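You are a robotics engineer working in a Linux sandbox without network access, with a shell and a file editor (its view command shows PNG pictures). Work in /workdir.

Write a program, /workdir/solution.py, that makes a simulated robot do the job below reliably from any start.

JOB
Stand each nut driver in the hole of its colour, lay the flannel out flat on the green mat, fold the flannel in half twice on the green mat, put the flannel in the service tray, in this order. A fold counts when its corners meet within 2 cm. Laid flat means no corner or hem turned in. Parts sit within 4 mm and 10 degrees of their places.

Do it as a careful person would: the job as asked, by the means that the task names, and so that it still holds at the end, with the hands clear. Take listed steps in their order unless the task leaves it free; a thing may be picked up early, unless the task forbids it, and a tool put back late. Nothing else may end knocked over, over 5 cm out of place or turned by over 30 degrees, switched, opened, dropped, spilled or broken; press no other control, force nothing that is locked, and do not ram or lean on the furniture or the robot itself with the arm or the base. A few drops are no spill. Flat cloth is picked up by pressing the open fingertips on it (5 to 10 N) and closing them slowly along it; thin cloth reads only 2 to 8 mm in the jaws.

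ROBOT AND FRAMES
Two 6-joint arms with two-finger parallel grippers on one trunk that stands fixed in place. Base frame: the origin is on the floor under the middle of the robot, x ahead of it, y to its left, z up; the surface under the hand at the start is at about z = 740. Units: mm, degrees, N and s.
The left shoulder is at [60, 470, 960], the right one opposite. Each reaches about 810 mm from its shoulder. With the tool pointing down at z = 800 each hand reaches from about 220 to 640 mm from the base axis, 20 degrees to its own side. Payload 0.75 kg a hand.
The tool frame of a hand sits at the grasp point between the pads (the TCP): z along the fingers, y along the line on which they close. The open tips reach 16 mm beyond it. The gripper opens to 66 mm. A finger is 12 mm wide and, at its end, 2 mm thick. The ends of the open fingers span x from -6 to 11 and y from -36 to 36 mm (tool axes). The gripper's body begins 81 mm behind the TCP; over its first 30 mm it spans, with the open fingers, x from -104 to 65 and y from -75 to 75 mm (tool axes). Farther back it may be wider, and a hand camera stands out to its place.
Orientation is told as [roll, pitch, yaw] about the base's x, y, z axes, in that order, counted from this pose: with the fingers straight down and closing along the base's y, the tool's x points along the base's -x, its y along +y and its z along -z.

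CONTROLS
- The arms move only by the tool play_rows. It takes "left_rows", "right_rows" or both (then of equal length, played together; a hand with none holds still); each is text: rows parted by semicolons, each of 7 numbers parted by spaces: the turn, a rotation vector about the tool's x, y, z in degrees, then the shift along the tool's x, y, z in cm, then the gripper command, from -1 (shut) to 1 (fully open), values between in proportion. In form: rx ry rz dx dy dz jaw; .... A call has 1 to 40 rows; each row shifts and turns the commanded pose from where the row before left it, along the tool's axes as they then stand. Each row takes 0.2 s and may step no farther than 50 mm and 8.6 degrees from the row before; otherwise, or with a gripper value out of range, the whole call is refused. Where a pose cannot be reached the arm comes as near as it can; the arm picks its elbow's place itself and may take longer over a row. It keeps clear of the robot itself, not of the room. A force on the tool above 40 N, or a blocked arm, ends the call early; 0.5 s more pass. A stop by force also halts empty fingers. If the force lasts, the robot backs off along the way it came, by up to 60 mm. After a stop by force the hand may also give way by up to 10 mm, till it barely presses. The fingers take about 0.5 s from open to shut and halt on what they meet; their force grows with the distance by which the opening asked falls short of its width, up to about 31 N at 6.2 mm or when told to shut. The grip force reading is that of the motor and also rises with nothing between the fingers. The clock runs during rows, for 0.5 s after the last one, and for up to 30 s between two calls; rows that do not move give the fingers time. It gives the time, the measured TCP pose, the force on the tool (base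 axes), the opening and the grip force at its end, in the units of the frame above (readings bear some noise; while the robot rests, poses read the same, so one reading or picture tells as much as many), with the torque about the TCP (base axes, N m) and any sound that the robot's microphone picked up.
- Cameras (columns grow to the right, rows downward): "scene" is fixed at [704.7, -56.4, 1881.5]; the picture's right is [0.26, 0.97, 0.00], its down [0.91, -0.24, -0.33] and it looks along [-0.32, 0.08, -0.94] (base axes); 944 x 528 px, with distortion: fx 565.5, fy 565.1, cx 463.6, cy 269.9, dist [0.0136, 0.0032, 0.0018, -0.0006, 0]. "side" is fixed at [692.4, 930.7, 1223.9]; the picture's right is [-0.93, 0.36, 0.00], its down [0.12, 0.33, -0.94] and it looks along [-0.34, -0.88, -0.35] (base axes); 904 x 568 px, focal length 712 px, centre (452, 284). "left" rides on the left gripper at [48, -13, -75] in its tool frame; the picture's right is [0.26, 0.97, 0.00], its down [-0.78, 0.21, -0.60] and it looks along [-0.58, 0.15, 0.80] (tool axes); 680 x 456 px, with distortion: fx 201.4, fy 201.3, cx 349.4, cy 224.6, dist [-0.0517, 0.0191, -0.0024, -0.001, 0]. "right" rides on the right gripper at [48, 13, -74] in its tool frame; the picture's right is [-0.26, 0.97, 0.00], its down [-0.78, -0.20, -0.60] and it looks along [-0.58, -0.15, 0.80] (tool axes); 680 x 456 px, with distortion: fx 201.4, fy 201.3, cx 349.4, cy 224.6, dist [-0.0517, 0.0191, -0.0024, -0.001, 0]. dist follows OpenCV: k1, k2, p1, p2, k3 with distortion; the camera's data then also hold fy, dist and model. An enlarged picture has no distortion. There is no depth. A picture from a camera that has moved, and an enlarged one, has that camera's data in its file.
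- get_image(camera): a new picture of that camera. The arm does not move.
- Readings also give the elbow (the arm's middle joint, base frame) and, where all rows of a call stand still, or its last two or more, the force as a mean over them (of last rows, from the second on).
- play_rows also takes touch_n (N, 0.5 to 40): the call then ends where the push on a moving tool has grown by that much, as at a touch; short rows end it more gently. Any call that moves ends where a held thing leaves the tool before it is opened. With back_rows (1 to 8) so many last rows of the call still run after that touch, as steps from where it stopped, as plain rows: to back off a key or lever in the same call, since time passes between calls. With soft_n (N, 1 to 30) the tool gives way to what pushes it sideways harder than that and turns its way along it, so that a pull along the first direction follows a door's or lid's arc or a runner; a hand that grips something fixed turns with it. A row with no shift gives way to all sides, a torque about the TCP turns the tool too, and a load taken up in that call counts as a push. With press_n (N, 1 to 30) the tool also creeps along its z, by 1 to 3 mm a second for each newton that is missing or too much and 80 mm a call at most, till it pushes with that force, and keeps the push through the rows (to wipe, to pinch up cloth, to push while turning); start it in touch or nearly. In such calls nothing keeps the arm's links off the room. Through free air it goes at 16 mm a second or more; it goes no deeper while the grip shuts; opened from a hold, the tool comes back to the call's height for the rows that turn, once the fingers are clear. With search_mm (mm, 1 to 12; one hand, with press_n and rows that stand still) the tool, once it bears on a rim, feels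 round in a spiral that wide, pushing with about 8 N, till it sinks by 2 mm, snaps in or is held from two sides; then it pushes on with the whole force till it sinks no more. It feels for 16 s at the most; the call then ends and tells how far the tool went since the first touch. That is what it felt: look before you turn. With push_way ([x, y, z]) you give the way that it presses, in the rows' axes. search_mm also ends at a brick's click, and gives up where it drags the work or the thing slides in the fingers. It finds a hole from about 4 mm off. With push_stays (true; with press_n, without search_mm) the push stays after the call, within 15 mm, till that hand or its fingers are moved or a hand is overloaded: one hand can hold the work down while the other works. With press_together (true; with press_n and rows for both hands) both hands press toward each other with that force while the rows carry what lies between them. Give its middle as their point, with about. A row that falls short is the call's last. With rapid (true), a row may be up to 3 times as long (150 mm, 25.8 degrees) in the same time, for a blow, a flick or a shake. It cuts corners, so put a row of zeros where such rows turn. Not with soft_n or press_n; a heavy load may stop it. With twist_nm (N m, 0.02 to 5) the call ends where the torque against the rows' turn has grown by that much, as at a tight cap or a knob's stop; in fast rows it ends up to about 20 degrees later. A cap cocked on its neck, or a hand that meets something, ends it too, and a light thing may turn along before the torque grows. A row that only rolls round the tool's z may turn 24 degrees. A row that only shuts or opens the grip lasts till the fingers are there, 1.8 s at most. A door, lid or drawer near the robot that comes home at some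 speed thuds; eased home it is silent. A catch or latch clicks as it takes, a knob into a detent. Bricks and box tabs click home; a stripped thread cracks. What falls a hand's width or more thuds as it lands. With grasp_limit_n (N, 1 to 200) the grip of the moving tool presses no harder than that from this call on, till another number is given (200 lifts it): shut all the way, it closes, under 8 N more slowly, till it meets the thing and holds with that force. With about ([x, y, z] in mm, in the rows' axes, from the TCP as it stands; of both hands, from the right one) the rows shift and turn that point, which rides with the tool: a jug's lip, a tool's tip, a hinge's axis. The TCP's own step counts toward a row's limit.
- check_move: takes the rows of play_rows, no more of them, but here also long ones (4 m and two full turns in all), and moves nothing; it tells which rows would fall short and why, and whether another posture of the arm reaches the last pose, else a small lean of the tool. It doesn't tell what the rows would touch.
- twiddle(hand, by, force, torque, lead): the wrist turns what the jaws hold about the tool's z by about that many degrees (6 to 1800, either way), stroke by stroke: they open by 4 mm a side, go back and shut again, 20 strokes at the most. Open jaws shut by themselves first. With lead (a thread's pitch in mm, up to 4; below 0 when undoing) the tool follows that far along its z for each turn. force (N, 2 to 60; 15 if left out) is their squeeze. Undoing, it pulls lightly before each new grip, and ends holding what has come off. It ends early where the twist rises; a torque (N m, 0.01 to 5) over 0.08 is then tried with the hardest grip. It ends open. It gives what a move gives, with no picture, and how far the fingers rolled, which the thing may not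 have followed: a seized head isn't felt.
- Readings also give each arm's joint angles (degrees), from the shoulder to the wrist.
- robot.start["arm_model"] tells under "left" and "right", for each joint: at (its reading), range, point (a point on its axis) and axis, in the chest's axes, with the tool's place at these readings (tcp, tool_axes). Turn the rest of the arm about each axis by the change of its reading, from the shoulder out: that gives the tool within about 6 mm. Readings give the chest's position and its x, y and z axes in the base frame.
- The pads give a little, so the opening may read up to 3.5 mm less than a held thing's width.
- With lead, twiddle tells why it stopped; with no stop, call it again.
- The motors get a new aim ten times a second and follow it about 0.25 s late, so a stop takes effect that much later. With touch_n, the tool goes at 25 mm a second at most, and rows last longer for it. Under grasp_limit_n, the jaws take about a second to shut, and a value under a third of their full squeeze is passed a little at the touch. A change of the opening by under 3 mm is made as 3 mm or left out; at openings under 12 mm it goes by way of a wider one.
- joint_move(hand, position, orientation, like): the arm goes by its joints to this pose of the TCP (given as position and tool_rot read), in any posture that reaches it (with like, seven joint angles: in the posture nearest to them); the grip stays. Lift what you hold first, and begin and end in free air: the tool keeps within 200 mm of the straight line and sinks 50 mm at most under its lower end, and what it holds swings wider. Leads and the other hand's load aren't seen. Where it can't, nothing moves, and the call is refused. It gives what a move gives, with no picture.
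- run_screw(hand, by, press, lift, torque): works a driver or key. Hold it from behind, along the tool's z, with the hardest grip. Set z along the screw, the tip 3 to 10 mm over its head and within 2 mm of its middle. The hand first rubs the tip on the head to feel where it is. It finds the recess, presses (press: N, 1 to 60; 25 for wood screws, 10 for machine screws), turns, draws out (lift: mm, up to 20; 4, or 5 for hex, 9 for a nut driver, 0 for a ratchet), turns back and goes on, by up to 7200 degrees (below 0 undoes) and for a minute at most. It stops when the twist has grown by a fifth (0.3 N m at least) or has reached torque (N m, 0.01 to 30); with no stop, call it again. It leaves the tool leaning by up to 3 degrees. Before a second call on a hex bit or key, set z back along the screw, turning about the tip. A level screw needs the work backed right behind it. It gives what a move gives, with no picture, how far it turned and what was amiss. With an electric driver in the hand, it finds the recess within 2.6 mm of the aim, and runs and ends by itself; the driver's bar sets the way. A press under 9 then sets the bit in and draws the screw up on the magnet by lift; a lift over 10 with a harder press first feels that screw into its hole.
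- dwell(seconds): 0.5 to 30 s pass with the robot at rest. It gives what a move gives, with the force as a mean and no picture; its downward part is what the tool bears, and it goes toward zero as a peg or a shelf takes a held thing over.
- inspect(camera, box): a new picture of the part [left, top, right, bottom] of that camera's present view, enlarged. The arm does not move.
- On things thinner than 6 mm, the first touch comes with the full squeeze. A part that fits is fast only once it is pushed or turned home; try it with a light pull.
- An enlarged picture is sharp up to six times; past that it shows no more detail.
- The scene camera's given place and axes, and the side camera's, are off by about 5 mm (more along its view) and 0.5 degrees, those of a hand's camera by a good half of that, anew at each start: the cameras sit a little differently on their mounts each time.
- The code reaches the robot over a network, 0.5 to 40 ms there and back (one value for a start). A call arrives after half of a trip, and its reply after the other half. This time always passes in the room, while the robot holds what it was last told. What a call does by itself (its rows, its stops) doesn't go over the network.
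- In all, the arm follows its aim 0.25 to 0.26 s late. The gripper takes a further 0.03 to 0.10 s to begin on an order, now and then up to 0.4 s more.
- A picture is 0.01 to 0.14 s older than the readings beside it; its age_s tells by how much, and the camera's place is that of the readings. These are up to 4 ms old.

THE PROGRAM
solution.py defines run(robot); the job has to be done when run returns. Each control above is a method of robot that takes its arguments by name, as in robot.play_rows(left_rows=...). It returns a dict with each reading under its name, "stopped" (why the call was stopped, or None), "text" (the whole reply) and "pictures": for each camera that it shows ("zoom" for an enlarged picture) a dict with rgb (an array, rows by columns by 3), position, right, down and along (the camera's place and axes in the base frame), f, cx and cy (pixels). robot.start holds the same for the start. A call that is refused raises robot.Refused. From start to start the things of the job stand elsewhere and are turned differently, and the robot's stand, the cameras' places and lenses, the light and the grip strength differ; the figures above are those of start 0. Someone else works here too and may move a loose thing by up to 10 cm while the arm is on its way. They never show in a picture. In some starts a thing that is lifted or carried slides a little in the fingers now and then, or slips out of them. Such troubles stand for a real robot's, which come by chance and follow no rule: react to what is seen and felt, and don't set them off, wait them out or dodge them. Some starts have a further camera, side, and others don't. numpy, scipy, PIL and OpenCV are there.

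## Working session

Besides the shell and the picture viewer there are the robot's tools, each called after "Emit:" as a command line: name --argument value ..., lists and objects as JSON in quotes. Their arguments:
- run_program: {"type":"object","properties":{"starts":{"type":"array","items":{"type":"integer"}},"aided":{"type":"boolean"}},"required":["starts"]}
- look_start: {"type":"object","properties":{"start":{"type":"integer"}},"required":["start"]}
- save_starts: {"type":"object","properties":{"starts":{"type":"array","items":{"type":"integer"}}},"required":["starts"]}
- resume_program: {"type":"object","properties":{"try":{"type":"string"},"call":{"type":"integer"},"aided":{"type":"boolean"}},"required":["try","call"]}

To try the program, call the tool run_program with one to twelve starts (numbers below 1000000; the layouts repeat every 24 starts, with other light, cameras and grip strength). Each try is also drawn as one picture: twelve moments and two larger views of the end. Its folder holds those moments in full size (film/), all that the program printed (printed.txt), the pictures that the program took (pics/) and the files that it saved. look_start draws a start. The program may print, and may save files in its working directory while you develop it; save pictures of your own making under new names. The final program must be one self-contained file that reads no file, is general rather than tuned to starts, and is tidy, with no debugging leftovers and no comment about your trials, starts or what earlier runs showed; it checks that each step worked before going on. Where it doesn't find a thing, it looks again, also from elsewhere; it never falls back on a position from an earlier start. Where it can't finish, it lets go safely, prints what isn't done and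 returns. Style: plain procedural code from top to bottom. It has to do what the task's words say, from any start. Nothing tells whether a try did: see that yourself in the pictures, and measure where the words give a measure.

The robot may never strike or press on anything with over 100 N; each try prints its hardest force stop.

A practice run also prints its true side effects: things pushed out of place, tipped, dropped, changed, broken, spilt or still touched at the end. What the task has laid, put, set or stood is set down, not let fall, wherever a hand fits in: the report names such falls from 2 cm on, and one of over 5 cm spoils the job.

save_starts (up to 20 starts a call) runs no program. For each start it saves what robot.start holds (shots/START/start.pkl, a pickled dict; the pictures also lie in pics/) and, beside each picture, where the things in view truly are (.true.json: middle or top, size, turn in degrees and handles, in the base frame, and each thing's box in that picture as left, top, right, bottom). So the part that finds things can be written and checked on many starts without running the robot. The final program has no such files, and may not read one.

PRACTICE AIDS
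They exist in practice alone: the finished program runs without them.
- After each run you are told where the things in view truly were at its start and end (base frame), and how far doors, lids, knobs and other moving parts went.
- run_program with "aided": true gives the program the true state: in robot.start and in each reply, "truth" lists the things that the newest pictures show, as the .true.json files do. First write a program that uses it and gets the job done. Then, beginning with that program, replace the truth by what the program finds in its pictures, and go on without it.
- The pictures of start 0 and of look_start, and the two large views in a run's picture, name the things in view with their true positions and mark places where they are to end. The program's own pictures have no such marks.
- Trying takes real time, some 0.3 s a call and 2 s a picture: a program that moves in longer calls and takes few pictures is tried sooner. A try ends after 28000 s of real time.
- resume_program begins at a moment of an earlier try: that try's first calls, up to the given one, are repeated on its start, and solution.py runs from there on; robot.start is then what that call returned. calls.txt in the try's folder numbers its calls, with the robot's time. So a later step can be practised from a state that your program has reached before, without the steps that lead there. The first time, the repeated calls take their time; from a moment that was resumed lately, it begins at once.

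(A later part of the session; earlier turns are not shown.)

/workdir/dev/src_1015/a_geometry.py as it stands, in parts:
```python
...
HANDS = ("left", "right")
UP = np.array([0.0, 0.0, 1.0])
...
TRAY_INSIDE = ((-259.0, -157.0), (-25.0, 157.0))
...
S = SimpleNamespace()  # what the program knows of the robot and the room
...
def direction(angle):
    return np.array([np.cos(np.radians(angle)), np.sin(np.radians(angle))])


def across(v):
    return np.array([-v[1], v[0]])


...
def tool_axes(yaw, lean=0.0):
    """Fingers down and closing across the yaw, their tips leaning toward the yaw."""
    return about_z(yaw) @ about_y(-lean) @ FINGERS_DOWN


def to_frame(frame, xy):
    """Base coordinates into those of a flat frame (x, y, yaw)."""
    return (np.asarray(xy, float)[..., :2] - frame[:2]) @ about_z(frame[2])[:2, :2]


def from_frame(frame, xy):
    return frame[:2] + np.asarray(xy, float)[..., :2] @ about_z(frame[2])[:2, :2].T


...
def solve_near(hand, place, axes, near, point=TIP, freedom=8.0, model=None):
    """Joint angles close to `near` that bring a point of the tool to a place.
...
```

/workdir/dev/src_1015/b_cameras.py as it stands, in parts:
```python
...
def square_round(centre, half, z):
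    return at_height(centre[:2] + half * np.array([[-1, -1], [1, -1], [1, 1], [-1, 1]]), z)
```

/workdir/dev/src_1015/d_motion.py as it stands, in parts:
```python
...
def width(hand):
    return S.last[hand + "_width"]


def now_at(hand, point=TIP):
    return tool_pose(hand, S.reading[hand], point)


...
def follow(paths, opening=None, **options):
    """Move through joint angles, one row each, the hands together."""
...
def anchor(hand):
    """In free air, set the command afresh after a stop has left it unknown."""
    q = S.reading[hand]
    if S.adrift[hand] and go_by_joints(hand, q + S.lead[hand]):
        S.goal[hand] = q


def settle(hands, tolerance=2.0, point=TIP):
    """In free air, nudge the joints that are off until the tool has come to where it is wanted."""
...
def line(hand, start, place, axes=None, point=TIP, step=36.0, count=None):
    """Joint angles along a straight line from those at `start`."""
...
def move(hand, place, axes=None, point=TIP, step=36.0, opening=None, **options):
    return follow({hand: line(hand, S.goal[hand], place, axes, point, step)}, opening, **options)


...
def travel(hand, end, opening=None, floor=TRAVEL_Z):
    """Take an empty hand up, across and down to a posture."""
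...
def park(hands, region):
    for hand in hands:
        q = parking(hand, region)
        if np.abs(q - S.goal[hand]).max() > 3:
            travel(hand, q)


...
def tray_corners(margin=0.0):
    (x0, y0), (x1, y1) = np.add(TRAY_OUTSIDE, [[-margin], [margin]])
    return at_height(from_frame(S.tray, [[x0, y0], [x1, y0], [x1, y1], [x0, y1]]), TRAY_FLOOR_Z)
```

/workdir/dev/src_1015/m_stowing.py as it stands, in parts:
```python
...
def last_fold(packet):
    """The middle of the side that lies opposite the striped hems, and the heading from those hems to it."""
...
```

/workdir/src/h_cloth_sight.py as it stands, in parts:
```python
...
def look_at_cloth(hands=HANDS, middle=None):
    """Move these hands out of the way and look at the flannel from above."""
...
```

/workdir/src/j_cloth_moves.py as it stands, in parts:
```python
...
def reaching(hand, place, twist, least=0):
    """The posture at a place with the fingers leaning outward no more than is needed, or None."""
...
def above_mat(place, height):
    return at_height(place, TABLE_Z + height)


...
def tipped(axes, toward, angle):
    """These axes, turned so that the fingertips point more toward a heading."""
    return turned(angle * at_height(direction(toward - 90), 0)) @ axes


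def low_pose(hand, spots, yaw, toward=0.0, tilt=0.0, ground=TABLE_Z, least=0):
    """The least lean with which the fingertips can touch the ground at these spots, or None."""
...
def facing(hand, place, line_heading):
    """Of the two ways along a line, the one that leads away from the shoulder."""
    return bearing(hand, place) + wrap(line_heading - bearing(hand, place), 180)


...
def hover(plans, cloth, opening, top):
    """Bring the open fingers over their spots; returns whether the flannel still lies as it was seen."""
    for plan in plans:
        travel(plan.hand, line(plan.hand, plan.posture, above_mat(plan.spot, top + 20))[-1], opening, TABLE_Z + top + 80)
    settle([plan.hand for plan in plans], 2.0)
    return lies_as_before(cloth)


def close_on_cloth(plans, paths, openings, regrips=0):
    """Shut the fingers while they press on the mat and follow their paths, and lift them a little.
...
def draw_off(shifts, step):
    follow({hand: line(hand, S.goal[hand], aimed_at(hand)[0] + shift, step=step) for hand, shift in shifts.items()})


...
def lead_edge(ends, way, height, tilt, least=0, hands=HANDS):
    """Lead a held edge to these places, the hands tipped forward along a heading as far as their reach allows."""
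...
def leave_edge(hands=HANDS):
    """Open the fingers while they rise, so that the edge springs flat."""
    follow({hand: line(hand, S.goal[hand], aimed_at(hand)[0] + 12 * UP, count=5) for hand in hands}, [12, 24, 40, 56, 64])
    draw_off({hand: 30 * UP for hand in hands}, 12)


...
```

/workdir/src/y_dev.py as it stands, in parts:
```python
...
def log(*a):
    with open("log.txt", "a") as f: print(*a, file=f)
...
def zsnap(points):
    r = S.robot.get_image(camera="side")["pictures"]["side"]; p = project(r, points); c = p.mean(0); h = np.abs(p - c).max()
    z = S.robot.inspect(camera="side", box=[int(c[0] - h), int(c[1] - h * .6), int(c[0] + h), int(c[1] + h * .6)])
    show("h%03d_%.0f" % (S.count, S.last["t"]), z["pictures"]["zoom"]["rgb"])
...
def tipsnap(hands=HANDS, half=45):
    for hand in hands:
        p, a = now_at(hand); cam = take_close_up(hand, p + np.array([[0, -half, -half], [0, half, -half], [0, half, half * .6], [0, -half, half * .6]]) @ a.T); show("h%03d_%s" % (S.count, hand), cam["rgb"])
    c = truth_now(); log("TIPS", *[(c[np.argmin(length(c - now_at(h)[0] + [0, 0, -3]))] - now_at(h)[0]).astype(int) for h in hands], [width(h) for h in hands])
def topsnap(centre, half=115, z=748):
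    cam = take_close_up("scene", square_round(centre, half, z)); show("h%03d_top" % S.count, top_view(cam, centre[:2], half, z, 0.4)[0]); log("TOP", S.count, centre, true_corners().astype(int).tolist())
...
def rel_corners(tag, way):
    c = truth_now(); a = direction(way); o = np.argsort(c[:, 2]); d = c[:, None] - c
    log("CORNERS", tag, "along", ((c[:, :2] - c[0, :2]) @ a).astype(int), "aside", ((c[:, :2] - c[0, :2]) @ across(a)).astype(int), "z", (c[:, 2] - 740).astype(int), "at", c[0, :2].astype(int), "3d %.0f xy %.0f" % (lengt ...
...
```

```bash
cd /workdir && cat src/y_dev.py dev/m5.py dev/m6.py dev/mk.sh dev/sl.sh dev/build.py dev/pick.py
```

```text
#DEVFILE
np.set_printoptions(precision=1, suppress=True, linewidth=250)
T0 = time.time(); S.debug = None; S.size = 0
def log(*a):
    with open("log.txt", "a") as f: print(*a, file=f)
def report(hands, n, options, stopped):
    r = S.last
    log("[%4.0f %6.1f] n%d" % (time.time() - T0, r["t"], n), {k: v for k, v in options.items() if k != "push_way"} or "",
        *["| %s %s e%s q%s F%s w%.1f g%.0f" % (h[0], now_at(h)[0], now_at(h)[0] - aimed_at(h)[0], S.reading[h].round().astype(int), np.round(r[h + "_ft_force"]).astype(int), width(h), r[h + "_grasp_force"]) for h in hands], stopped or "")
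    if stopped or "search_mm" in options: log("      TEXT", " ".join(l for l in r["text"].split("\n") if not l.startswith(("left_", "right_", "chest", "t:")))[:500])
def save_state(name):
    pickle.dump({k: v for k, v in vars(S).items() if k not in ("robot",)}, open(name + ".pkl", "wb"))
    log("STATE", name, "t", S.last["t"])
def load_state(robot, path):
    S.grip = {}; vars(S).update(pickle.load(open(path, "rb"))); S.robot = robot
def keep(name, obj): pickle.dump(obj, open(name + ".pkl", "wb"))
def show(name, rgb): cv2.imwrite(name + ".jpg", np.clip(rgb, 0, 255).astype(np.uint8)[..., ::-1])


def record(name, camera):
    S.count = getattr(S, "count", 0) + 1
    c = dict(camera); c["rgb"] = cv2.imencode(".jpg", camera["rgb"][..., ::-1], [cv2.IMWRITE_JPEG_QUALITY, 96])[1]
    keep("c%03d_%s" % (S.count, name), dict(camera=c, truth=getattr(S, "truth", None), tray=S.tray, mat=getattr(S, "mat", None), holes=S.holes,
         tool={h: now_at(h, TCP) for h in HANDS}, held=getattr(S, "held", None), t=S.last["t"]))
    log("   pic c%03d_%s" % (S.count, name))




def describe(cloth):
    t = [o for o in (S.truth or []) if o["name"] == "flannel" and "own_corners" in o]
    if t: log("TRUTH", np.array(t[0]["own_corners"]).astype(int).tolist(), {k: v for k, v in t[0].items() if k in ("lies_open", "top_z", "foot_top_z", "folds")})
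    if cloth is None: return log("no cloth")
    log("cloth share %.2f" % cloth.share, [(*c.place.round().astype(int).tolist(), int(c.angle), round(float(c.likeness), 2)) for c in cloth.corners])
    im = cloth.view.copy(); cell = lambda p: tuple(int(round(v)) for v in ((np.asarray(p)[:2] - cloth.origin) / CLOTH_CELL)[::-1])
    for p in cloth.outline[::2]: cv2.circle(im, cell(p), 0, (255, 0, 255), -1)
    for c in cloth.corners:
        cv2.circle(im, cell(c.place), 4, (255, 255, 255), 1)
        if c.likeness > 0.3: cv2.line(im, cell(c.place), cell(c.place + 40 * c.likeness * direction(c.long)), (0, 255, 255), 2)
    for k, p in enumerate(t[0]["own_corners"] if t else []): cv2.putText(im, str(k), tuple(np.add(cell(p), (-4, 4)).tolist()), 0, 0.45, (0, 0, 255), 2)
    show("v%03d" % S.count, im)
def snap(name="side"):
    try: r = S.robot.get_image(camera=name)
    except Exception as e: name = "scene"; r = S.robot.get_image(camera=name)
    show("s%03d_%.0f_%s" % (S.count, S.last["t"], name), r["pictures"][name]["rgb"])
    t = [o for o in (r.get("truth") or []) if o["name"] == "flannel" and "own_corners" in o]
    if t and 0: log("HANG", (max(now_at(h)[0][2] for h in HANDS if S.opening[h] == 0) - np.array(t[0]["own_corners"])[:, 2]).astype(int) if min(S.opening.values()) == 0 else "")
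def true_corners():
    return np.array([o for o in S.truth if o["name"] == "flannel" and "own_corners" in o][0]["own_corners"], float)
def take_over(robot, path):
    load_state(robot, path); note(robot.start); S.goal = dict(S.reading)
    for h in HANDS:
        S.command[h] = read_pose(robot.start, h); S.opening[h] = 0.0 if width(h) < 12 else FULLY_OPEN; S.adrift[h] = True; S.lead[h] = np.zeros(6); anchor(h)
def variant(first):
    import os
    k = max(int(n[:3]) for n in os.listdir('/workdir/runs') if n[:3].isdigit()); log("VARIANT", os.getcwd(), k, k - first)
    return k - first
def tell(tag):
    take_close_up("scene", mat_corners(70)); c = true_corners(); d = c[:, None] - c
    log("TRUTH", tag, c.astype(int).tolist(), "3d %.0f xy %.0f" % (length(d).max(), length(d[..., :2]).max()), [o["top_z"] for o in S.truth if o["name"] == "flannel"])
def zsnap(points):
    r = S.robot.get_image(camera="side")["pictures"]["side"]; p = project(r, points); c = p.mean(0); h = np.abs(p - c).max()
    z = S.robot.inspect(camera="side", box=[int(c[0] - h), int(c[1] - h * .6), int(c[0] + h), int(c[1] + h * .6)])
    show("h%03d_%.0f" % (S.count, S.last["t"]), z["pictures"]["zoom"]["rgb"])
def truth_now():
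    S.truth = S.robot.get_image(camera="scene")["truth"]; return true_corners()
def tipsnap(hands=HANDS, half=45):
    for hand in hands:
        p, a = now_at(hand); cam = take_close_up(hand, p + np.array([[0, -half, -half], [0, half, -half], [0, half, half * .6], [0, -half, half * .6]]) @ a.T); show("h%03d_%s" % (S.count, hand), cam["rgb"])
    c = truth_now(); log("TIPS", *[(c[np.argmin(length(c - now_at(h)[0] + [0, 0, -3]))] - now_at(h)[0]).astype(int) for h in hands], [width(h) for h in hands])
def topsnap(centre, half=115, z=748):
    cam = take_close_up("scene", square_round(centre, half, z)); show("h%03d_top" % S.count, top_view(cam, centre[:2], half, z, 0.4)[0]); log("TOP", S.count, centre, true_corners().astype(int).tolist())
def pairs(tag):
    c = true_corners(); d = c[:, None] - c; o = np.argsort(length(d[0])); p = [(0, o[1]), tuple(o[2:])]
    log("PAIRS", tag, *["3d %.0f xy %.0f" % (length(c[a] - c[b]), length((c[a] - c[b])[:2])) for a, b in p])
def fling_test(variants, span, side):
    near = home_corner()[0] + FLAP; station = lambda x, height: abreast(from_frame(S.mat, [x, side]), span, height)
    far = farthest_left(HANG + 10, side); c = truth_now(); free = np.argsort(c[:, 2])[:2]; free = free[np.argsort(-c[free, 1])]
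    rel = lambda: (truth_now()[free] - [S.mat[0] + far, 0, 740])[:, [0, 2]].ravel().astype(int)
    log("FLING far", far, "near", near, "side", side, "span", span)
    for clear, course in variants:
        glide([station(far - 100, HANG + 50), station(far, HANG + clear)]); set_opening(HANDS, 0.0, 6); hang = rel()
        ahead = at_height(direction(S.mat[2]), 0)
        carry({hand: [line(hand, S.goal[hand], aimed_at(hand)[0] - back * ahead - drop * UP)[-1] for back, drop in course] for hand in HANDS})
        touch = rel(); snap(); glide([station(near + 150, 160)], step=18); describe(cloth_on_table())
        log("FLING", clear, course, "hang", hang, "touch", touch, "laid", rel(), "hand", (now_at("left")[0] - [S.mat[0] + far, 0, 740]).astype(int))
def rel_corners(tag, way):
    c = truth_now(); a = direction(way); o = np.argsort(c[:, 2]); d = c[:, None] - c
    log("CORNERS", tag, "along", ((c[:, :2] - c[0, :2]) @ a).astype(int), "aside", ((c[:, :2] - c[0, :2]) @ across(a)).astype(int), "z", (c[:, 2] - 740).astype(int), "at", c[0, :2].astype(int), "3d %.0f xy %.0f" % (length(d).max(), length(d[..., :2]).max()))
def scoop_test(e0=27, press=3.0, deep=24, pin=85, e1=48):
    packet = look_at_cloth(); fold, way = last_fold(packet); ahead = direction(way); rel_corners("before", way)
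    spot = fold - pin * ahead; q = reaching("right", above_mat(spot, 2), 0, 24)
    travel("right", line("right", q, above_mat(spot, 40))[-1], 0.0, 800); settle(["right"], 2.5); move("right", above_mat(spot, -2), step=8)
    options = [(side, q) for side in (1, -1) for q in postures("left", above_mat(fold + 10 * ahead, 20), tool_axes(way + 180, 90 - e0) @ about_z(90 * side), np.array([2.5, 0, 16]), 2)]
    log("options", [(s, q.astype(int)) for s, q in options]); side, q = min(options, key=lambda o: np.abs(o[1][3:]).sum())
    axes = lambda e: tool_axes(way + 180, 90 - e) @ about_z(90 * side); low = -np.sign(axes(e0)[2, 1]); toe = lambda w: np.array([2.5, low * (w / 2 + 2), 16])
    q = solve_near("left", above_mat(fold + 10 * ahead, 22), axes(e0), q, toe(66)); travel("left", q, 66.0, 860); settle(["left"], 1.5, toe(66))
    move("left", above_mat(fold + 10 * ahead, 2), axes(e0), toe(66), step=6)
    follow({"left": [S.goal["left"]] * 3 + line("left", S.goal["left"], above_mat(fold - deep * ahead, 2), axes(e0), toe(66), step=4) + [None] * 0}, press_n=press, push_way=list(axes(e0).T @ -UP))
    log("TOE", now_at("left", toe(66))[0] - above_mat(fold, 0)); rel_corners("scooped", way); p, a = now_at("left", toe(66))
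    show("h%03d_in" % S.count, take_close_up("left", p + np.array([[x, y, z] for x in (-40, 40) for y in (-40, 40) for z in (0, 40)]))["rgb"])
    start = p; path = [S.goal["left"]]; ws = np.linspace(66, 0, 9)[1:]
    for k, w in enumerate(ws): path.append(solve_near("left", start + (k + 1) * 0.8 * UP, axes(e0 + (e1 - e0) * (k + 1) / 8), path[-1], toe(w)))
    follow({"left": path[1:] + path[-1:] * 3}, np.r_[ws, 0, 0, 0]); rel_corners("shut", way)
    show("h%03d_shut" % S.count, take_close_up("left", p + np.array([[x, y, z] for x in (-40, 40) for y in (-40, 40) for z in (0, 40)]))["rgb"])
    draw_off({"right": 60 * UP}, 12); draw_off({"left": 45 * UP + at_height(40 * ahead, 0)}, 10); rel_corners("lifted", way); zsnap(square_round(fold - 40 * ahead, 130, 770))
    log("W", width("left"))
def run(robot):
    begin(robot); survey(); save_state("surveyed")
    try:
        stand_drivers(); save_state("stood")
        S.limit = S.last["t"] + 420
        cloth = spread_flannel(); save_state("flat"); print("flat at", S.last["t"])
        strip = fold_over(cloth, FIRST_FOLD); pairs("fold1"); fold_over(turn_strip(strip), SECOND_FOLD); snap(); stow_flannel(); tell("end"); print("done")
    except Exception as e:
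        import traceback; log(traceback.format_exc()); print("EXC", repr(e)[:100])
def run(robot):
    begin(robot); survey(); S.standing = set(S.holes); save_state("stood")
    try:
        S.limit = S.last["t"] + 420
        cloth = spread_flannel(); save_state("flat"); print("flat at", S.last["t"])
        strip = fold_over(cloth, FIRST_FOLD); pairs("fold1"); fold_over(turn_strip(strip), SECOND_FOLD); snap(); print("done")
    except Exception as e:
        import traceback; log(traceback.format_exc()); print("EXC", repr(e)[:100])
#!/bin/bash
# mk.sh RUN STATE 'python body' : build a resume main
cd /workdir; python3 dev/res.py $1 $2
{ echo "def run(robot):"; echo "    load_state(robot, '/workdir/runs/$1/$2.pkl'); note(robot.start); S.limit = 1e9"; echo "    try:"; echo "$3" | sed 's/^/        /'; echo "    except Exception as e:"; echo "        import traceback; log(traceback.format_exc()); print('EXC', repr(e)[:100])"; } > dev/m_tmp.py
python3 dev/build.py dev/m_tmp.py
#!/bin/bash
# sl.sh RUNNO starts... : short spreading log
r=$1; shift
for s in "$@"; do echo "== $s"; awk '/STATE stood/{f=1} f' /workdir/runs/${r}_start$s/log.txt | grep -a "^DO\|^MISHAP\|^SPAN\|HELD.*False\|^slide\|STATE round\|STATE f\|^flat.*share \(0.9\|1\)\|short$\|passed its\|^TRUTH fold\|^MOVED\|Error\|^Mishap\|^Trouble" | sed 's/STATE round\([0-9]*\) t \([0-9]*\).*/#\1@\2/; s/^DO //; s/\(SPAN [0-9]*\).*/\1/; s/^\[ *[0-9]* *\([0-9]*\).*fell short/short@\1/; s/^\[ *[0-9]* *\([0-9]*\).*passed its.*/FORCE@\1/; s/^ *TEXT.*//; s/array//; s/  */ /g' | cut -c1-110 | tr '\n' ';'; echo; done
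import glob,sys,re
# build.py [main.py] -> dev build ; build.py final -> final build
final=len(sys.argv)>1 and sys.argv[1]=='final'
main='/workdir/src/z_run.py' if final or len(sys.argv)<2 else sys.argv[1]
out=''
for f in sorted(glob.glob('/workdir/src/[a-y]_*.py'))+[main]:
    t=open(f).read()
    if final:
        if t.startswith('#DEVFILE'): continue
        t=''.join(l for l in t.splitlines(True) if not l.rstrip().endswith('# DEV'))
    out+=t
out=out.rstrip()+'\n'
compile(out,'solution.py','exec'); open('/workdir/solution.py','w').write(out); print(len(out.splitlines()),'lines')
# pick.py cols w RUN_start:lo-hi ... : all saved pictures with counts in these ranges
exec(open('/workdir/dev/lib.py').read())
cols,w=int(sys.argv[1]),int(sys.argv[2]); ims=[]; box=eval(os.environ.get('BOX','None'))
for a in sys.argv[3:]:
    r,rng=a.split(':'); lo,hi=map(int,rng.split('-')); d='/workdir/runs/%s_start%s/'%tuple(r.split('_'))
    fs=sorted([f for p in os.environ.get('PATS','s*_*.jpg v*.jpg h*.jpg').split() for f in glob.glob(d+p) if lo<=int(os.path.basename(f)[1:4])<=hi],key=lambda f:(int(os.path.basename(f)[1:4]),os.path.basename(f)[0]!='v',f))
    for f in fs:
        i=cv2.imread(f)[...,::-1]; n=os.path.basename(f)
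        i=i[65:-65,65:-50] if n[0]=='v' else i if n[0]=='h' else i[box[1]:box[3],box[0]:box[2]] if box else i[:450,180:700]
        ims.append((i,r[4:]+' '+n[:8]))
montage([i for i,_ in ims],cols,w,labels=[l for _,l in ims])
```

```bash
cd /workdir && cat dev/res.py && ls runs/080_start1/*.pkl | grep -v "/c[0-9]" ; grep -a "STATE\|CORNERS\|TRUTH" runs/080_start1/log.txt | cut -c1-200; tail -5 runs/080_start1/calls.txt; cat dev/m_tmp.py
```

```text
#!/usr/bin/env python3
# res.py RUN STATE -> call number
import sys,re,pickle
run,st=sys.argv[1:3]
t=[l.split()[-1] for l in open(f'/workdir/runs/{run}/log.txt') if l.startswith('STATE '+st+' ')][-1]
print(t,[l.split()[0] for l in open(f'/workdir/runs/{run}/calls.txt') if re.match(r'\d+ '+re.escape(t)+' s',l)])
runs/080_start1/ready.pkl
TRUTH [[511, -177, 741], [496, -164, 762], [506, -177, 750], [513, -176, 749]] {'top_z': 762.0, 'lies_open': 0.27}
STATE ready t 494.5
TRUTH [[513, -274, 741], [499, -261, 762], [509, -274, 750], [516, -272, 749]] {'top_z': 762.0, 'lies_open': 0.26}
CORNERS before along [ 0 13  0  1] aside [ 0 13  3 -3] z [ 1 22 10  9] at [ 513 -274] 3d 28 xy 20
CORNERS scooped along [ 0 11  0  0] aside [ 0 13  3 -2] z [ 1 21 10  9] at [ 517 -269] 3d 27 xy 19
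CORNERS shut along [ 0 18  1  0] aside [ 0 10  4 -2] z [ 1 22  9  9] at [ 519 -266] 3d 30 xy 21
CORNERS lifted along [ 0 62  7  1] aside [ 0  5  9 -1] z [ 1 22 10 11] at [ 518 -257] 3d 66 xy 62
334 522.5 s play_rows
335 524.4 s play_rows
336 524.5 s get_image
337 524.5 s get_image
338 524.6 s inspect
def run(robot):
    load_state(robot, '/workdir/runs/079_start1/packet77.pkl'); note(robot.start); S.limit = 1e9
    try:
        packet = look_at_cloth(); fold, way = last_fold(packet)
        slide(packet, [packet.middle], from_frame(S.mat, [-60, 100]) - fold); save_state("ready"); scoop_test()
    except Exception as e:
        import traceback; log(traceback.format_exc()); print('EXC', repr(e)[:100])
```

```bash
cd /workdir && cat >> src/y_dev.py <<'EOF'
def fold_pinch_test(inset=7, opening=38.0, press=7.0, drag=True, aside=0):
    packet = look_at_cloth(middle=from_frame(S.mat, [0, 200])); fold, way = last_fold(packet); ahead = direction(way); rel_corners("before", way)
    plan = low_pose("left", [fold - inset * ahead + aside * across(ahead)], facing("left", fold, way)); log("PLAN", plan.lean, plan.yaw, plan.spot)
    hover([plan], packet, opening, 25.0); move("left", above_mat(plan.spot, 6), plan.axes, step=7); tipsnap(["left"], 60)
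    close_on_cloth([plan], {"left": [S.goal["left"]] * 10}, opening * np.r_[1, 1, np.linspace(1, 0, 7), 0], 3); rel_corners("held", way); tipsnap(["left"], 60); zsnap(square_round(fold - 40 * ahead, 130, 770))
    if drag:
        lane = np.mean(TRAY_INSIDE, 0)[0] - 4; way, first = S.tray[2] + 90, to_frame(S.tray, fold)[1]
        lead_edge([fold + 10 * direction(way)], way, 50, 20, hands=["left"])
        for y, height in ((min(first + 90, 20), 54), (30, 54), (75, 30)):
            lead_edge([from_frame(S.tray, [lane, y])], way, height, 20, hands=["left"]); rel_corners("drag", way); zsnap(square_round(from_frame(S.tray, [lane, y - 80]), 150, 770))
    leave_edge(["left"]); rel_corners("left", way); park(HANDS, tray_corners()); topsnap(from_frame(S.tray, [-140, 0]), 170)
EOF
bash dev/mk.sh 080_start1 ready 'fold_pinch_test()'
```

```text
494.5 ['318']
2344 lines
```

Emit:
resume_program --try "runs/080_start1" --call 318 --aided true

```text
start 1: the program ran to its end; ended at 530 s after 36 calls; force stops 0; side effects: none; picture: runs/081_start1/film.png
truly, at the start (base frame, mm): service tray middle [463.0, 232.0, 769.0], turned -90.0 degrees; red nut driver middle [444.0, 163.0, 756.0], turned -90.0 degrees; orange nut driver middle [443.0, 347.0, 756.0], turned -90.0 degrees; yellow nut driver middle [443.0, 117.0, 756.0], turned -90.0 degrees; green nut driver middle [443.0, 255.0, 756.0], turned -90.0 degrees; blue nut driver middle [444.0, 301.0, 756.0], turned -90.0 degrees; black nut driver middle [443.0, 209.0, 756.0], turned -90.0 degrees; flannel middle [410.0, -200.0, 761.0], its own corners [[486.0, -192.0, 750.0], [431.0, -313.0, 745.0], [331.0, -288.0, 741.0], [440.0, -108.0, 741.0]], 19% lying open; green mat top [490.0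, -178.0, 740.0], turned -90.0 degrees; service tray top [442.0, 232.0, 746.0], turned -90.0 degrees
truly, at the end (base frame, mm): service tray middle [463.0, 232.0, 769.0], turned -90.0 degrees; red nut driver middle [440.0, 182.0, 756.0], turned -74.0 degrees; orange nut driver middle [443.0, 347.0, 756.0], turned -90.0 degrees; yellow nut driver middle [435.0, 153.0, 756.0], turned -61.0 degrees; green nut driver middle [441.0, 282.0, 756.0], turned -70.0 degrees; blue nut driver middle [442.0, 313.0, 756.0], turned -80.0 degrees; black nut driver middle [443.0, 209.0, 756.0], turned -90.0 degrees; flannel middle [438.0, 200.0, 770.0], its own corners [[507.0, 105.0, 747.0], [526.0, 158.0, 757.0], [507.0, 102.0, 753.0], [509.0, 103.0, 751.0]], 23% lying open; green mat top [490.0, -178.0, 740.0], turned -90.0 degrees; service tray top [442.0, 232.0, 746.0], turned -90.0 degrees; folded blue work t-shirt middle [514.0, 571.0, 769.0], turned -89.0 degrees; folded blue work t-shirt middle [531.0, 576.0, 749.0], turned -91.0 degrees
```

```bash
cd /workdir && grep -a "STATE\|CORNERS\|PLAN\|GRIP\|HELD\|TIPS" runs/081_start1/log.txt | cut -c1-200; PATS='h*.jpg' python3 dev/pick.py 4 450 081_1:0-999
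```

```text
CORNERS before along [ 0 13  0  1] aside [ 0 13  3 -3] z [ 1 22 10  9] at [ 513 -274] 3d 28 xy 20
PLAN 32 -89.76999507267769 [431.2 -85.5]
TIPS [  68 -172   12] [38.0]
GRIP [('left', -89, 32, array([431.2, -85.5]), array([435. , -94.1, 746. ]), 2.0)]
HELD pinch [(2.0, 18)]
CORNERS held along [ 0 19  0  1] aside [ 0 13  3 -2] z [ 1 22 10  8] at [ 517 -259] 3d 32 xy 24
TIPS [  75 -158    5] [2.0]
CORNERS drag along [ 0 31 -2  0] aside [ 0  9  4 -2] z [ 1 20  9  8] at [ 528 -146] 3d 38 xy 35
CORNERS drag along [ 0 51  0  0] aside [  0 -13   0  -2] z [25 14 30 28] at [505  77] 3d 56 xy 54
CORNERS drag along [ 0 60  0 -1] aside [  0 -17   1  -1] z [ 7 28 12 10] at [505 114] 3d 67 xy 65
CORNERS left along [ 0 52 -2 -2] aside [  0 -19   0  -1] z [ 7 17 13 11] at [507 105] 3d 59 xy 59
```

View /workdir/dev/v.jpg

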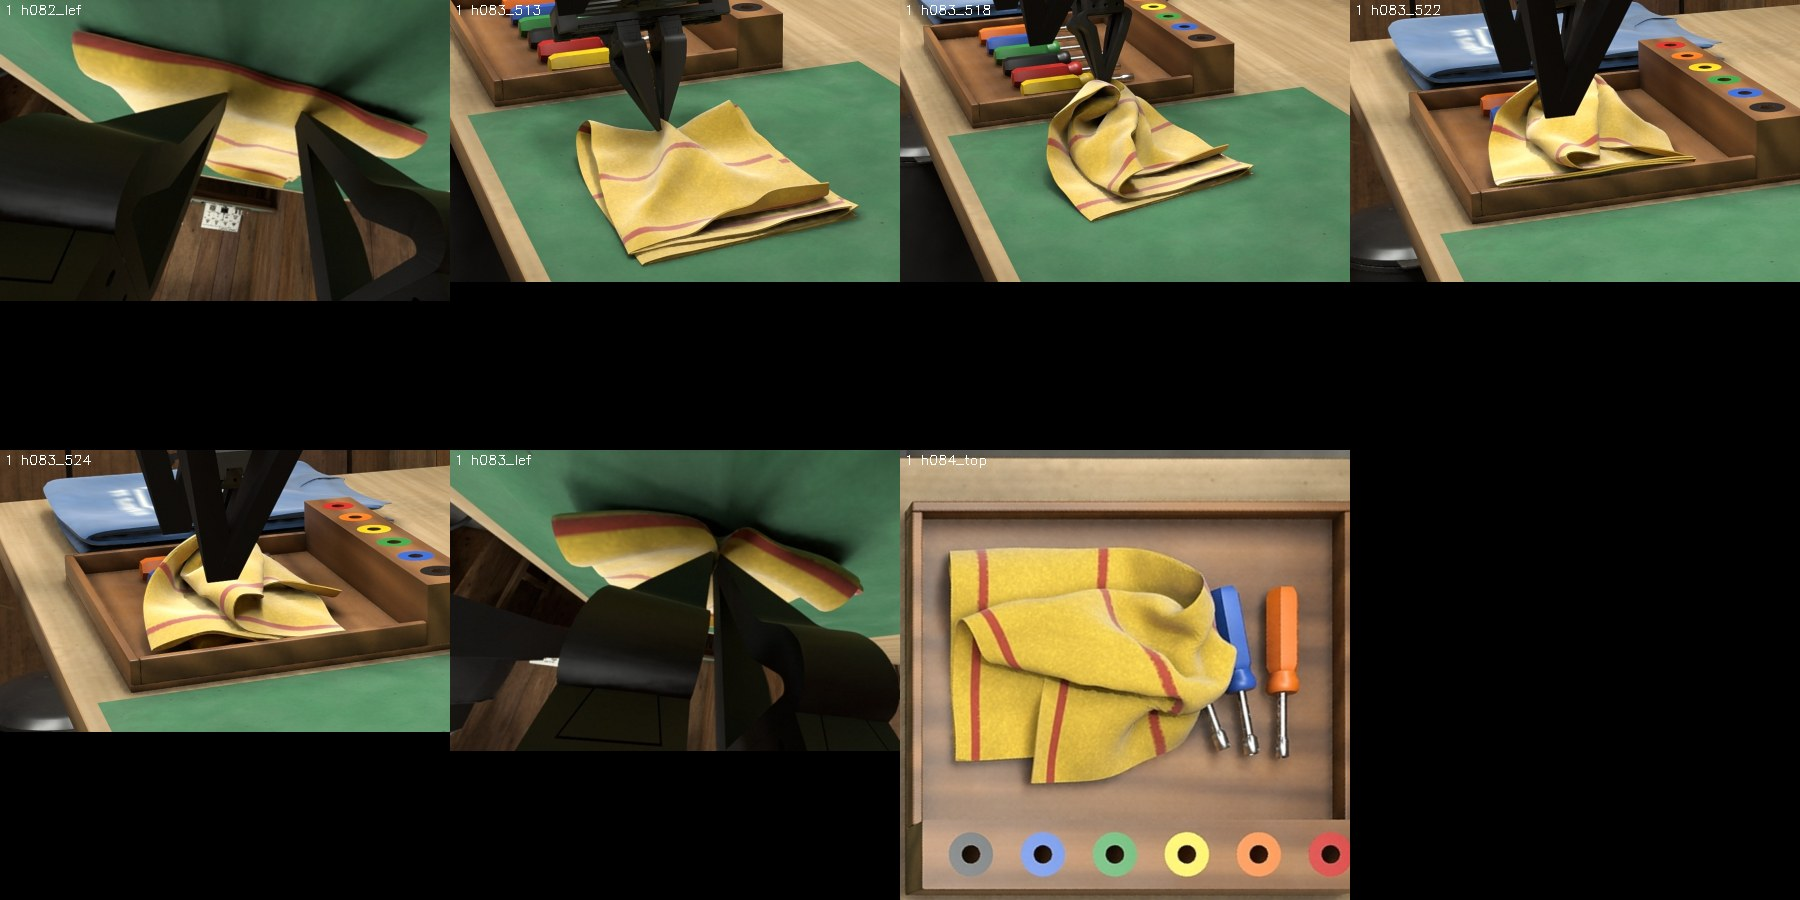

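```bash
cd /workdir && awk '/STATE packet77/{f=1} f' runs/079_start1/log.txt | cut -c1-190 | head -50; ls runs/079_start1/ | grep -v "^c[0-9]" | tail -30
```

```text
STATE packet77 t 479.6
striped [ 0.6 10.   0.9  0. ]
[ 259  485.0] n21  | l [429.7  -1.7 779.2] e[-2.4 -2.1 -0.8] q[-51  56  51  -3  64 -48] F[ 0 -1  3] w52.4 g0 
[ 259  485.9] n1  | l [431.9   1.  775.5] e[-0.3  0.6 -4.5] q[-50  56  52  -3  63 -48] F[ 6 -7 -2] w52.4 g0 
[ 260  486.6] n1  | l [431.2   2.3 774.6] e[-0.9  1.9 -5.4] q[-50  56  52  -3  63 -48] F[ 10 -12  -5] w52.4 g0 
[ 260  487.4] n1  | l [431.7   1.5 778. ] e[-0.5  1.1 -2. ] q[-50  56  51  -3  64 -48] F[ 0  0 -4] w52.4 g0 
[ 261  488.1] n1  | l [433.6  -0.4 781.1] e[ 1.4 -0.8  1.1] q[-50  55  51  -3  63 -48] F[ 11 -12  -3] w52.4 g0 
   pic c078_scenez
[ 263  489.9] n6  | l [432.   -0.3 745. ] e[-0.1 -0.7  1. ] q[-50  59  52  -3  60 -48] F[ 0 -3  5] w52.5 g1 
[ 272  493.3] n14 {'press_n': 7.0} | l [438.3 -28.  743.6] e[ 6.2 -2.4 -0.4] q[-50  61  49  -8  55 -46] F[-6  8  7] w10.0 g20 
GRIP [('left', 0, 4, array([432.2,   0.4]), array([438.3, -28. , 743.6]), 10.0)]
[ 276  494.8] n5  | l [434.5 -22.5 761.8] e[ -3.8   5.5 -19.8] q[-50  58  51  -8  56 -47] F[ 2  0 -4] w9.5 g19 
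[ 278  495.6] n0 {'joints': 1} | l [434.4 -22.3 762. ] e[ -3.9   5.7 -19.6] q[-50  58  51  -7  57 -47] F[-2  1 -2] w9.5 g19 
HELD sweep [(9.5, 19)]
lead edge left [432.2  30.4] 50 0 [ 0.  -3.4 -9.4]
[ 282  497.1] n5  | l [431.4  32.3 785.2] e[-0.7  1.9 -4.8] q[-44  46  71 -18  51 -33] F[ 10 -10  -3] w9.5 g19 
lead edge left [437.9 110.4] 54 4 [ 0.7 -3.4 -9.4]
[ 287  498.9] n6  | l [437.  110.4 791.9] e[-0.9  0.  -2.1] q[-38  36  90 -20  41 -24] F[ 8 -6 -4] w9.5 g19 
lead edge left [437.5 263.3] 54 4 [ 0.7 -3.4 -9.4]
[ 297  501.7] n11  | l [437.1 263.5 794.4] e[-0.5  0.2  0.4] q[-20  24 110 -29  38   2] F[ 7 -4 -4] w9.5 g19 
lead edge left [437.5 293.3] 34 4 [ 0.7 -0.9 -9.9]
[ 302  502.9] n3  | l [439.1 293.  776.8] e[ 1.7 -0.3  2.8] q[-23  26 108  -5  39 -18] F[-7  2  1] w9.5 g19 
[ 308  504.4] n5  | l [438.  293.6 786.9] e[0.5 0.3 0.9] q[-23  25 108  -5  41 -19] F[ 0  2 -5] w63.6 g0 
[ 309  505.6] n3  | l [437.4 293.8 816.7] e[-0.1  0.5  0.7] q[-23  21 107  -5  46 -19] F[ 0  1 -5] w63.6 g0 
[ 310  508.5] n12  | l [247.9 469.9 991.6] e[-2.1 -0.1  1.6] q[ -1 -32 129   0  82   0] F[4 0 1] w63.6 g0 
   pic c079_scenez
TRUTH [[514, 108, 764], [508, 149, 781], [511, 132, 767], [516, 128, 768]] {'top_z': 797.0, 'lies_open': 0.26}
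cloth share 0.27 [(350, 138, 118, 0.0), (380, 112, 121, 0.0), (514, 115, 106, 0.3), (518, 325, 103, 0.3), (355, 338, 92, 0.3)]
PACKET [197.9 160.6 204.2 161.7]
STATE packet79 t 508.5
   pic c080_scenez
TRUTH end [[514, 108, 764], [508, 149, 781], [511, 132, 767], [516, 128, 768]] 3d 45 xy 41 [797.0]
packet79.pkl
pics
printed.txt
s058_384_side.jpg
s075_457_side.jpg
s077_480_side.jpg
s078_499_side.jpg
s078_502_side.jpg
s078_503_side.jpg
s079_508_side.jpg
solution.py
turned.pkl
v044.jpg
v048.jpg
v049.jpg
v050.jpg
v051.jpg
v053.jpg
v056.jpg
v059.jpg
v063.jpg
v064.jpg
v065.jpg
v066.jpg
v067.jpg
v069.jpg
v072.jpg
v075.jpg
v077.jpg
v079.jpg
```

```bash
cd /workdir && cat >> src/y_dev.py <<'EOF'
def nose_test(course, pin=None, press=7.0, gap=6, stops=(), side=True):
    """course: (advance of the outer toe past the nose, opening, tilt) per row"""
    packet = look_at_cloth(middle=from_frame(S.mat, [0, 200])); fold, way = last_fold(packet); ahead = direction(way); rel_corners("before", way)
    if pin:
        spot = fold - pin * ahead; q = reaching("right", above_mat(spot, 2), 0, 32)
        travel("right", line("right", q, above_mat(spot, 40))[-1], 0.0, 800); settle(["right"], 2.5); move("right", above_mat(spot, -2), step=8)
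    yaw = facing("left", fold, way + 90); base = low_pose("left", [fold, fold - 60 * ahead], yaw, way + 180, course[0][2]); axes = lambda tilt: tipped(tool_axes(yaw, base.lean), way + 180, tilt)
    sign = np.sign(axes(0)[:2, 1] @ ahead); toe = lambda w: np.array([5, sign * w / 2, 16]); log("PLAN", base.lean, yaw, sign)
    a, w, t = course[0]; q = solve_near("left", above_mat(fold - a * ahead, 35), axes(t), base.posture, toe(w)); travel("left", q, w, 860); settle(["left"], 1.5, toe(w))
    move("left", above_mat(fold - a * ahead, 2), axes(t), toe(w), step=6)
    path = [S.goal["left"]]
    for a, w, t in course: path.append(solve_near("left", above_mat(fold - a * ahead, 2), axes(t), path[-1], toe(w)))
    path, ws, cuts = path[1:], [c[1] for c in course], [0, *stops, len(course)]
    for i, j in zip(cuts, cuts[1:]):
        follow({"left": path[i:j]}, ws[i:j], press_n=press, push_way=list(axes(course[j - 1][2]).T @ -UP)); w = width("left")
        log("TOES", *[np.r_[(fold - now_at("left", toe(s * w))[0][:2]) @ ahead, now_at("left", toe(s * w))[0][2] - 740] for s in (1, -1)], "w", w); rel_corners("stage", way); tipsnap(["left"], 60)
    if pin: draw_off({"right": 60 * UP}, 12)
    draw_off({"left": 38 * UP}, 9); anchor("left"); log("HELD", width("left"), S.last["left_grasp_force"])
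    lead_edge([fold + 10 * ahead], way, 50, 20, hands=["left"]); lead_edge([fold + 70 * ahead], way, 50, 20, hands=["left"]); rel_corners("drag", way); zsnap(square_round(fold, 130, 770))
    lead_edge([fold + 90 * ahead], way, 22, 20, hands=["left"]); leave_edge(["left"]); rel_corners("left", way); zsnap(square_round(fold, 130, 770))
EOF
cat > dev/nt.sh <<'EOF'
#!/bin/bash
cd /workdir; r=$(ls runs | grep -a '^[0-9]' | sort | tail -1); grep -a "CORNERS\|PLAN\|TOES\|HELD\|Error\|passed its\|short$" runs/$r/log.txt | cut -c1-160; PATS='h*.jpg' python3 dev/pick.py ${1:-5} ${2:-380} ${r/start/}:0-999
EOF
chmod +x dev/nt.sh
bash dev/mk.sh 080_start1 ready 'ws = [66, 66, 66, 66, 60, 54, 48, 42, 36, 30, 24, 18, 12, 0, 0, 0, 0]
nose_test([(60 - w, w, min(14, np.degrees(3.5 / (w + 3)))) for w in ws], press=8, stops=(4, 8, 11))'
```

```text
494.5 ['318']
2365 lines
```

Emit:
resume_program --try "runs/080_start1" --call 318 --aided true

```text
start 1: the program ran to its end; ended at 500 s after 5 calls; force stops 0; side effects: none; picture: runs/082_start1/film.png
truly, at the start (base frame, mm): service tray middle [463.0, 232.0, 769.0], turned -90.0 degrees; red nut driver middle [444.0, 163.0, 756.0], turned -90.0 degrees; orange nut driver middle [443.0, 347.0, 756.0], turned -90.0 degrees; yellow nut driver middle [443.0, 117.0, 756.0], turned -90.0 degrees; green nut driver middle [443.0, 255.0, 756.0], turned -90.0 degrees; blue nut driver middle [444.0, 301.0, 756.0], turned -90.0 degrees; black nut driver middle [443.0, 209.0, 756.0], turned -90.0 degrees; flannel middle [410.0, -200.0, 761.0], its own corners [[486.0, -192.0, 750.0], [431.0, -313.0, 745.0], [331.0, -288.0, 741.0], [440.0, -108.0, 741.0]], 19% lying open; green mat top [490.0, -178.0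, 740.0], turned -90.0 degrees; service tray top [442.0, 232.0, 746.0], turned -90.0 degrees
truly, at the end (base frame, mm): service tray middle [463.0, 232.0, 769.0], turned -90.0 degrees; red nut driver middle [444.0, 163.0, 756.0], turned -90.0 degrees; orange nut driver middle [443.0, 347.0, 756.0], turned -90.0 degrees; yellow nut driver middle [443.0, 117.0, 756.0], turned -90.0 degrees; green nut driver middle [443.0, 255.0, 756.0], turned -90.0 degrees; blue nut driver middle [444.0, 301.0, 756.0], turned -90.0 degrees; black nut driver middle [443.0, 209.0, 756.0], turned -90.0 degrees; flannel middle [433.0, -176.0, 744.0], its own corners [[513.0, -274.0, 741.0], [499.0, -261.0, 762.0], [509.0, -274.0, 750.0], [516.0, -272.0, 749.0]], 26% lying open; green mat top [490.0, -178.0, 740.0], turned -90.0 degrees; service tray top [442.0, 232.0, 746.0], turned -90.0 degrees; folded blue work t-shirt middle [514.0, 571.0, 769.0], turned -89.0 degrees; folded blue work t-shirt middle [531.0, 576.0, 749.0], turned -91.0 degrees
EXC AttributeError("'NoneType' object has no attribute 'lean'")
```

```bash
cd /workdir && dev/nt.sh 3 560
```

```text
CORNERS before along [ 0 13  0  1] aside [ 0 13  3 -3] z [ 1 22 10  9] at [ 513 -274] 3d 28 xy 20
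    sign = np.sign(axes(0)[:2, 1] @ ahead); toe = lambda w: np.array([5, sign * w / 2, 16]); log("PLAN", base.lean, yaw, sign)
AttributeError: 'NoneType' object has no attribute 'lean'Traceback (most recent call last):
  File "/workdir/dev/pick.py", line 11, in <module>
    montage([i for i,_ in ims],cols,w,labels=[l for _,l in ims])
    ~~~~~~~^^^^^^^^^^^^^^^^^^^^^^^^^^^^^^^^^^^^^^^^^^^^^^^^^^^^^
  File "<string>", line 25, in montage
ValueError: max() iterable argument is empty
```

View /workdir/dev/v.jpg

```text
The path /workdir/dev/v.jpg does not exist. Please provide a valid path.
```

```bash
cd /workdir && sed -i 's/lead_edge(\[fold + 70 \* ahead\], way, 50, 20, hands=\["left"\]); rel_corners("drag", way)/lead_edge([fold + 60 * ahead], way, 54, 20, hands=["left"]); rel_corners("drag", way)/; s/^    lead_edge(\[fold + 90 \* ahead\], way, 22, 20.*$//' src/y_dev.py && bash dev/mk.sh 079_start1 packet77 'ws = [66, 66, 66, 66, 60, 54, 48, 42, 36, 30, 24, 18, 12, 0, 0, 0, 0]
nose_test([(60 - w, w, min(14, np.degrees(3.5 / (w + 3)))) for w in ws], press=8, stops=(4, 8, 11))'
```

```text
479.6 ['308']
2365 lines
```

Emit:
resume_program --try "runs/079_start1" --call 308 --aided true

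```text
start 1: the program ran to its end; ended at 501 s after 30 calls; force stops 0; side effects: flannel is still touched; picture: runs/083_start1/film.png
truly, at the start (base frame, mm): service tray middle [463.0, 232.0, 769.0], turned -90.0 degrees; red nut driver middle [444.0, 163.0, 756.0], turned -90.0 degrees; orange nut driver middle [443.0, 347.0, 756.0], turned -90.0 degrees; yellow nut driver middle [443.0, 117.0, 756.0], turned -90.0 degrees; green nut driver middle [443.0, 255.0, 756.0], turned -90.0 degrees; blue nut driver middle [444.0, 301.0, 756.0], turned -90.0 degrees; black nut driver middle [443.0, 209.0, 756.0], turned -90.0 degrees; flannel middle [410.0, -200.0, 761.0], its own corners [[486.0, -192.0, 750.0], [431.0, -313.0, 745.0], [331.0, -288.0, 741.0], [440.0, -108.0, 741.0]], 19% lying open; green mat top [490.0, -178.0, 740.0], turned -90.0 degrees; service tray top [442.0, 232.0, 746.0], turned -90.0 degrees
truly, at the end (base frame, mm): service tray middle [463.0, 232.0, 769.0], turned -90.0 degrees; red nut driver middle [444.0, 163.0, 756.0], turned -90.0 degrees; orange nut driver middle [443.0, 347.0, 756.0], turned -90.0 degrees; yellow nut driver middle [443.0, 117.0, 756.0], turned -90.0 degrees; green nut driver middle [443.0, 255.0, 756.0], turned -90.0 degrees; blue nut driver middle [444.0, 301.0, 756.0], turned -90.0 degrees; black nut driver middle [443.0, 209.0, 756.0], turned -90.0 degrees; flannel middle [414.0, 33.0, 764.0], its own corners [[457.0, -83.0, 741.0], [450.0, -44.0, 763.0], [452.0, -71.0, 749.0], [458.0, -81.0, 752.0]], 22% lying open; green mat top [490.0, -178.0, 740.0], turned -90.0 degrees; service tray top [442.0, 232.0, 746.0], turned -90.0 degrees
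```

```bash
cd /workdir && dev/nt.sh 3 560
```

```text
CORNERS before along [ 0 12  0  1] aside [ 0 15  4 -1] z [ 1 22 10  9] at [ 511 -177] 3d 29 xy 21
PLAN 20 -0.07263268326624228 1.0
TOES [-4.4  1.5] [61.5  5.2] w 66.0
CORNERS stage along [ 0 12  0  1] aside [ 0 15  4 -1] z [ 1 22 10  9] at [ 511 -177] 3d 29 xy 21
TOES [16.8  1.8] [58.1  5.1] w 41.5
CORNERS stage along [ 0 12  0  1] aside [ 0 14  4 -1] z [ 1 21  9  9] at [ 510 -174] 3d 28 xy 20
TOES [33.7  1.9] [58.3  5.2] w 24.8
CORNERS stage along [ 0 12  0  1] aside [ 0 15  4 -1] z [ 1 21  9  9] at [ 510 -175] 3d 28 xy 21
TOES [61.2  2.3] [69.   4.5] w 8.1
CORNERS stage along [ 0 18  0  1] aside [ 0 16  4 -1] z [ 1 22 10  9] at [ 511 -194] 3d 33 xy 25
HELD 5.4 14.6
CORNERS drag along [ 0 38 11  2] aside [0 7 5 0] z [ 1 23  9 12] at [457 -83] 3d 45 xy 40
```

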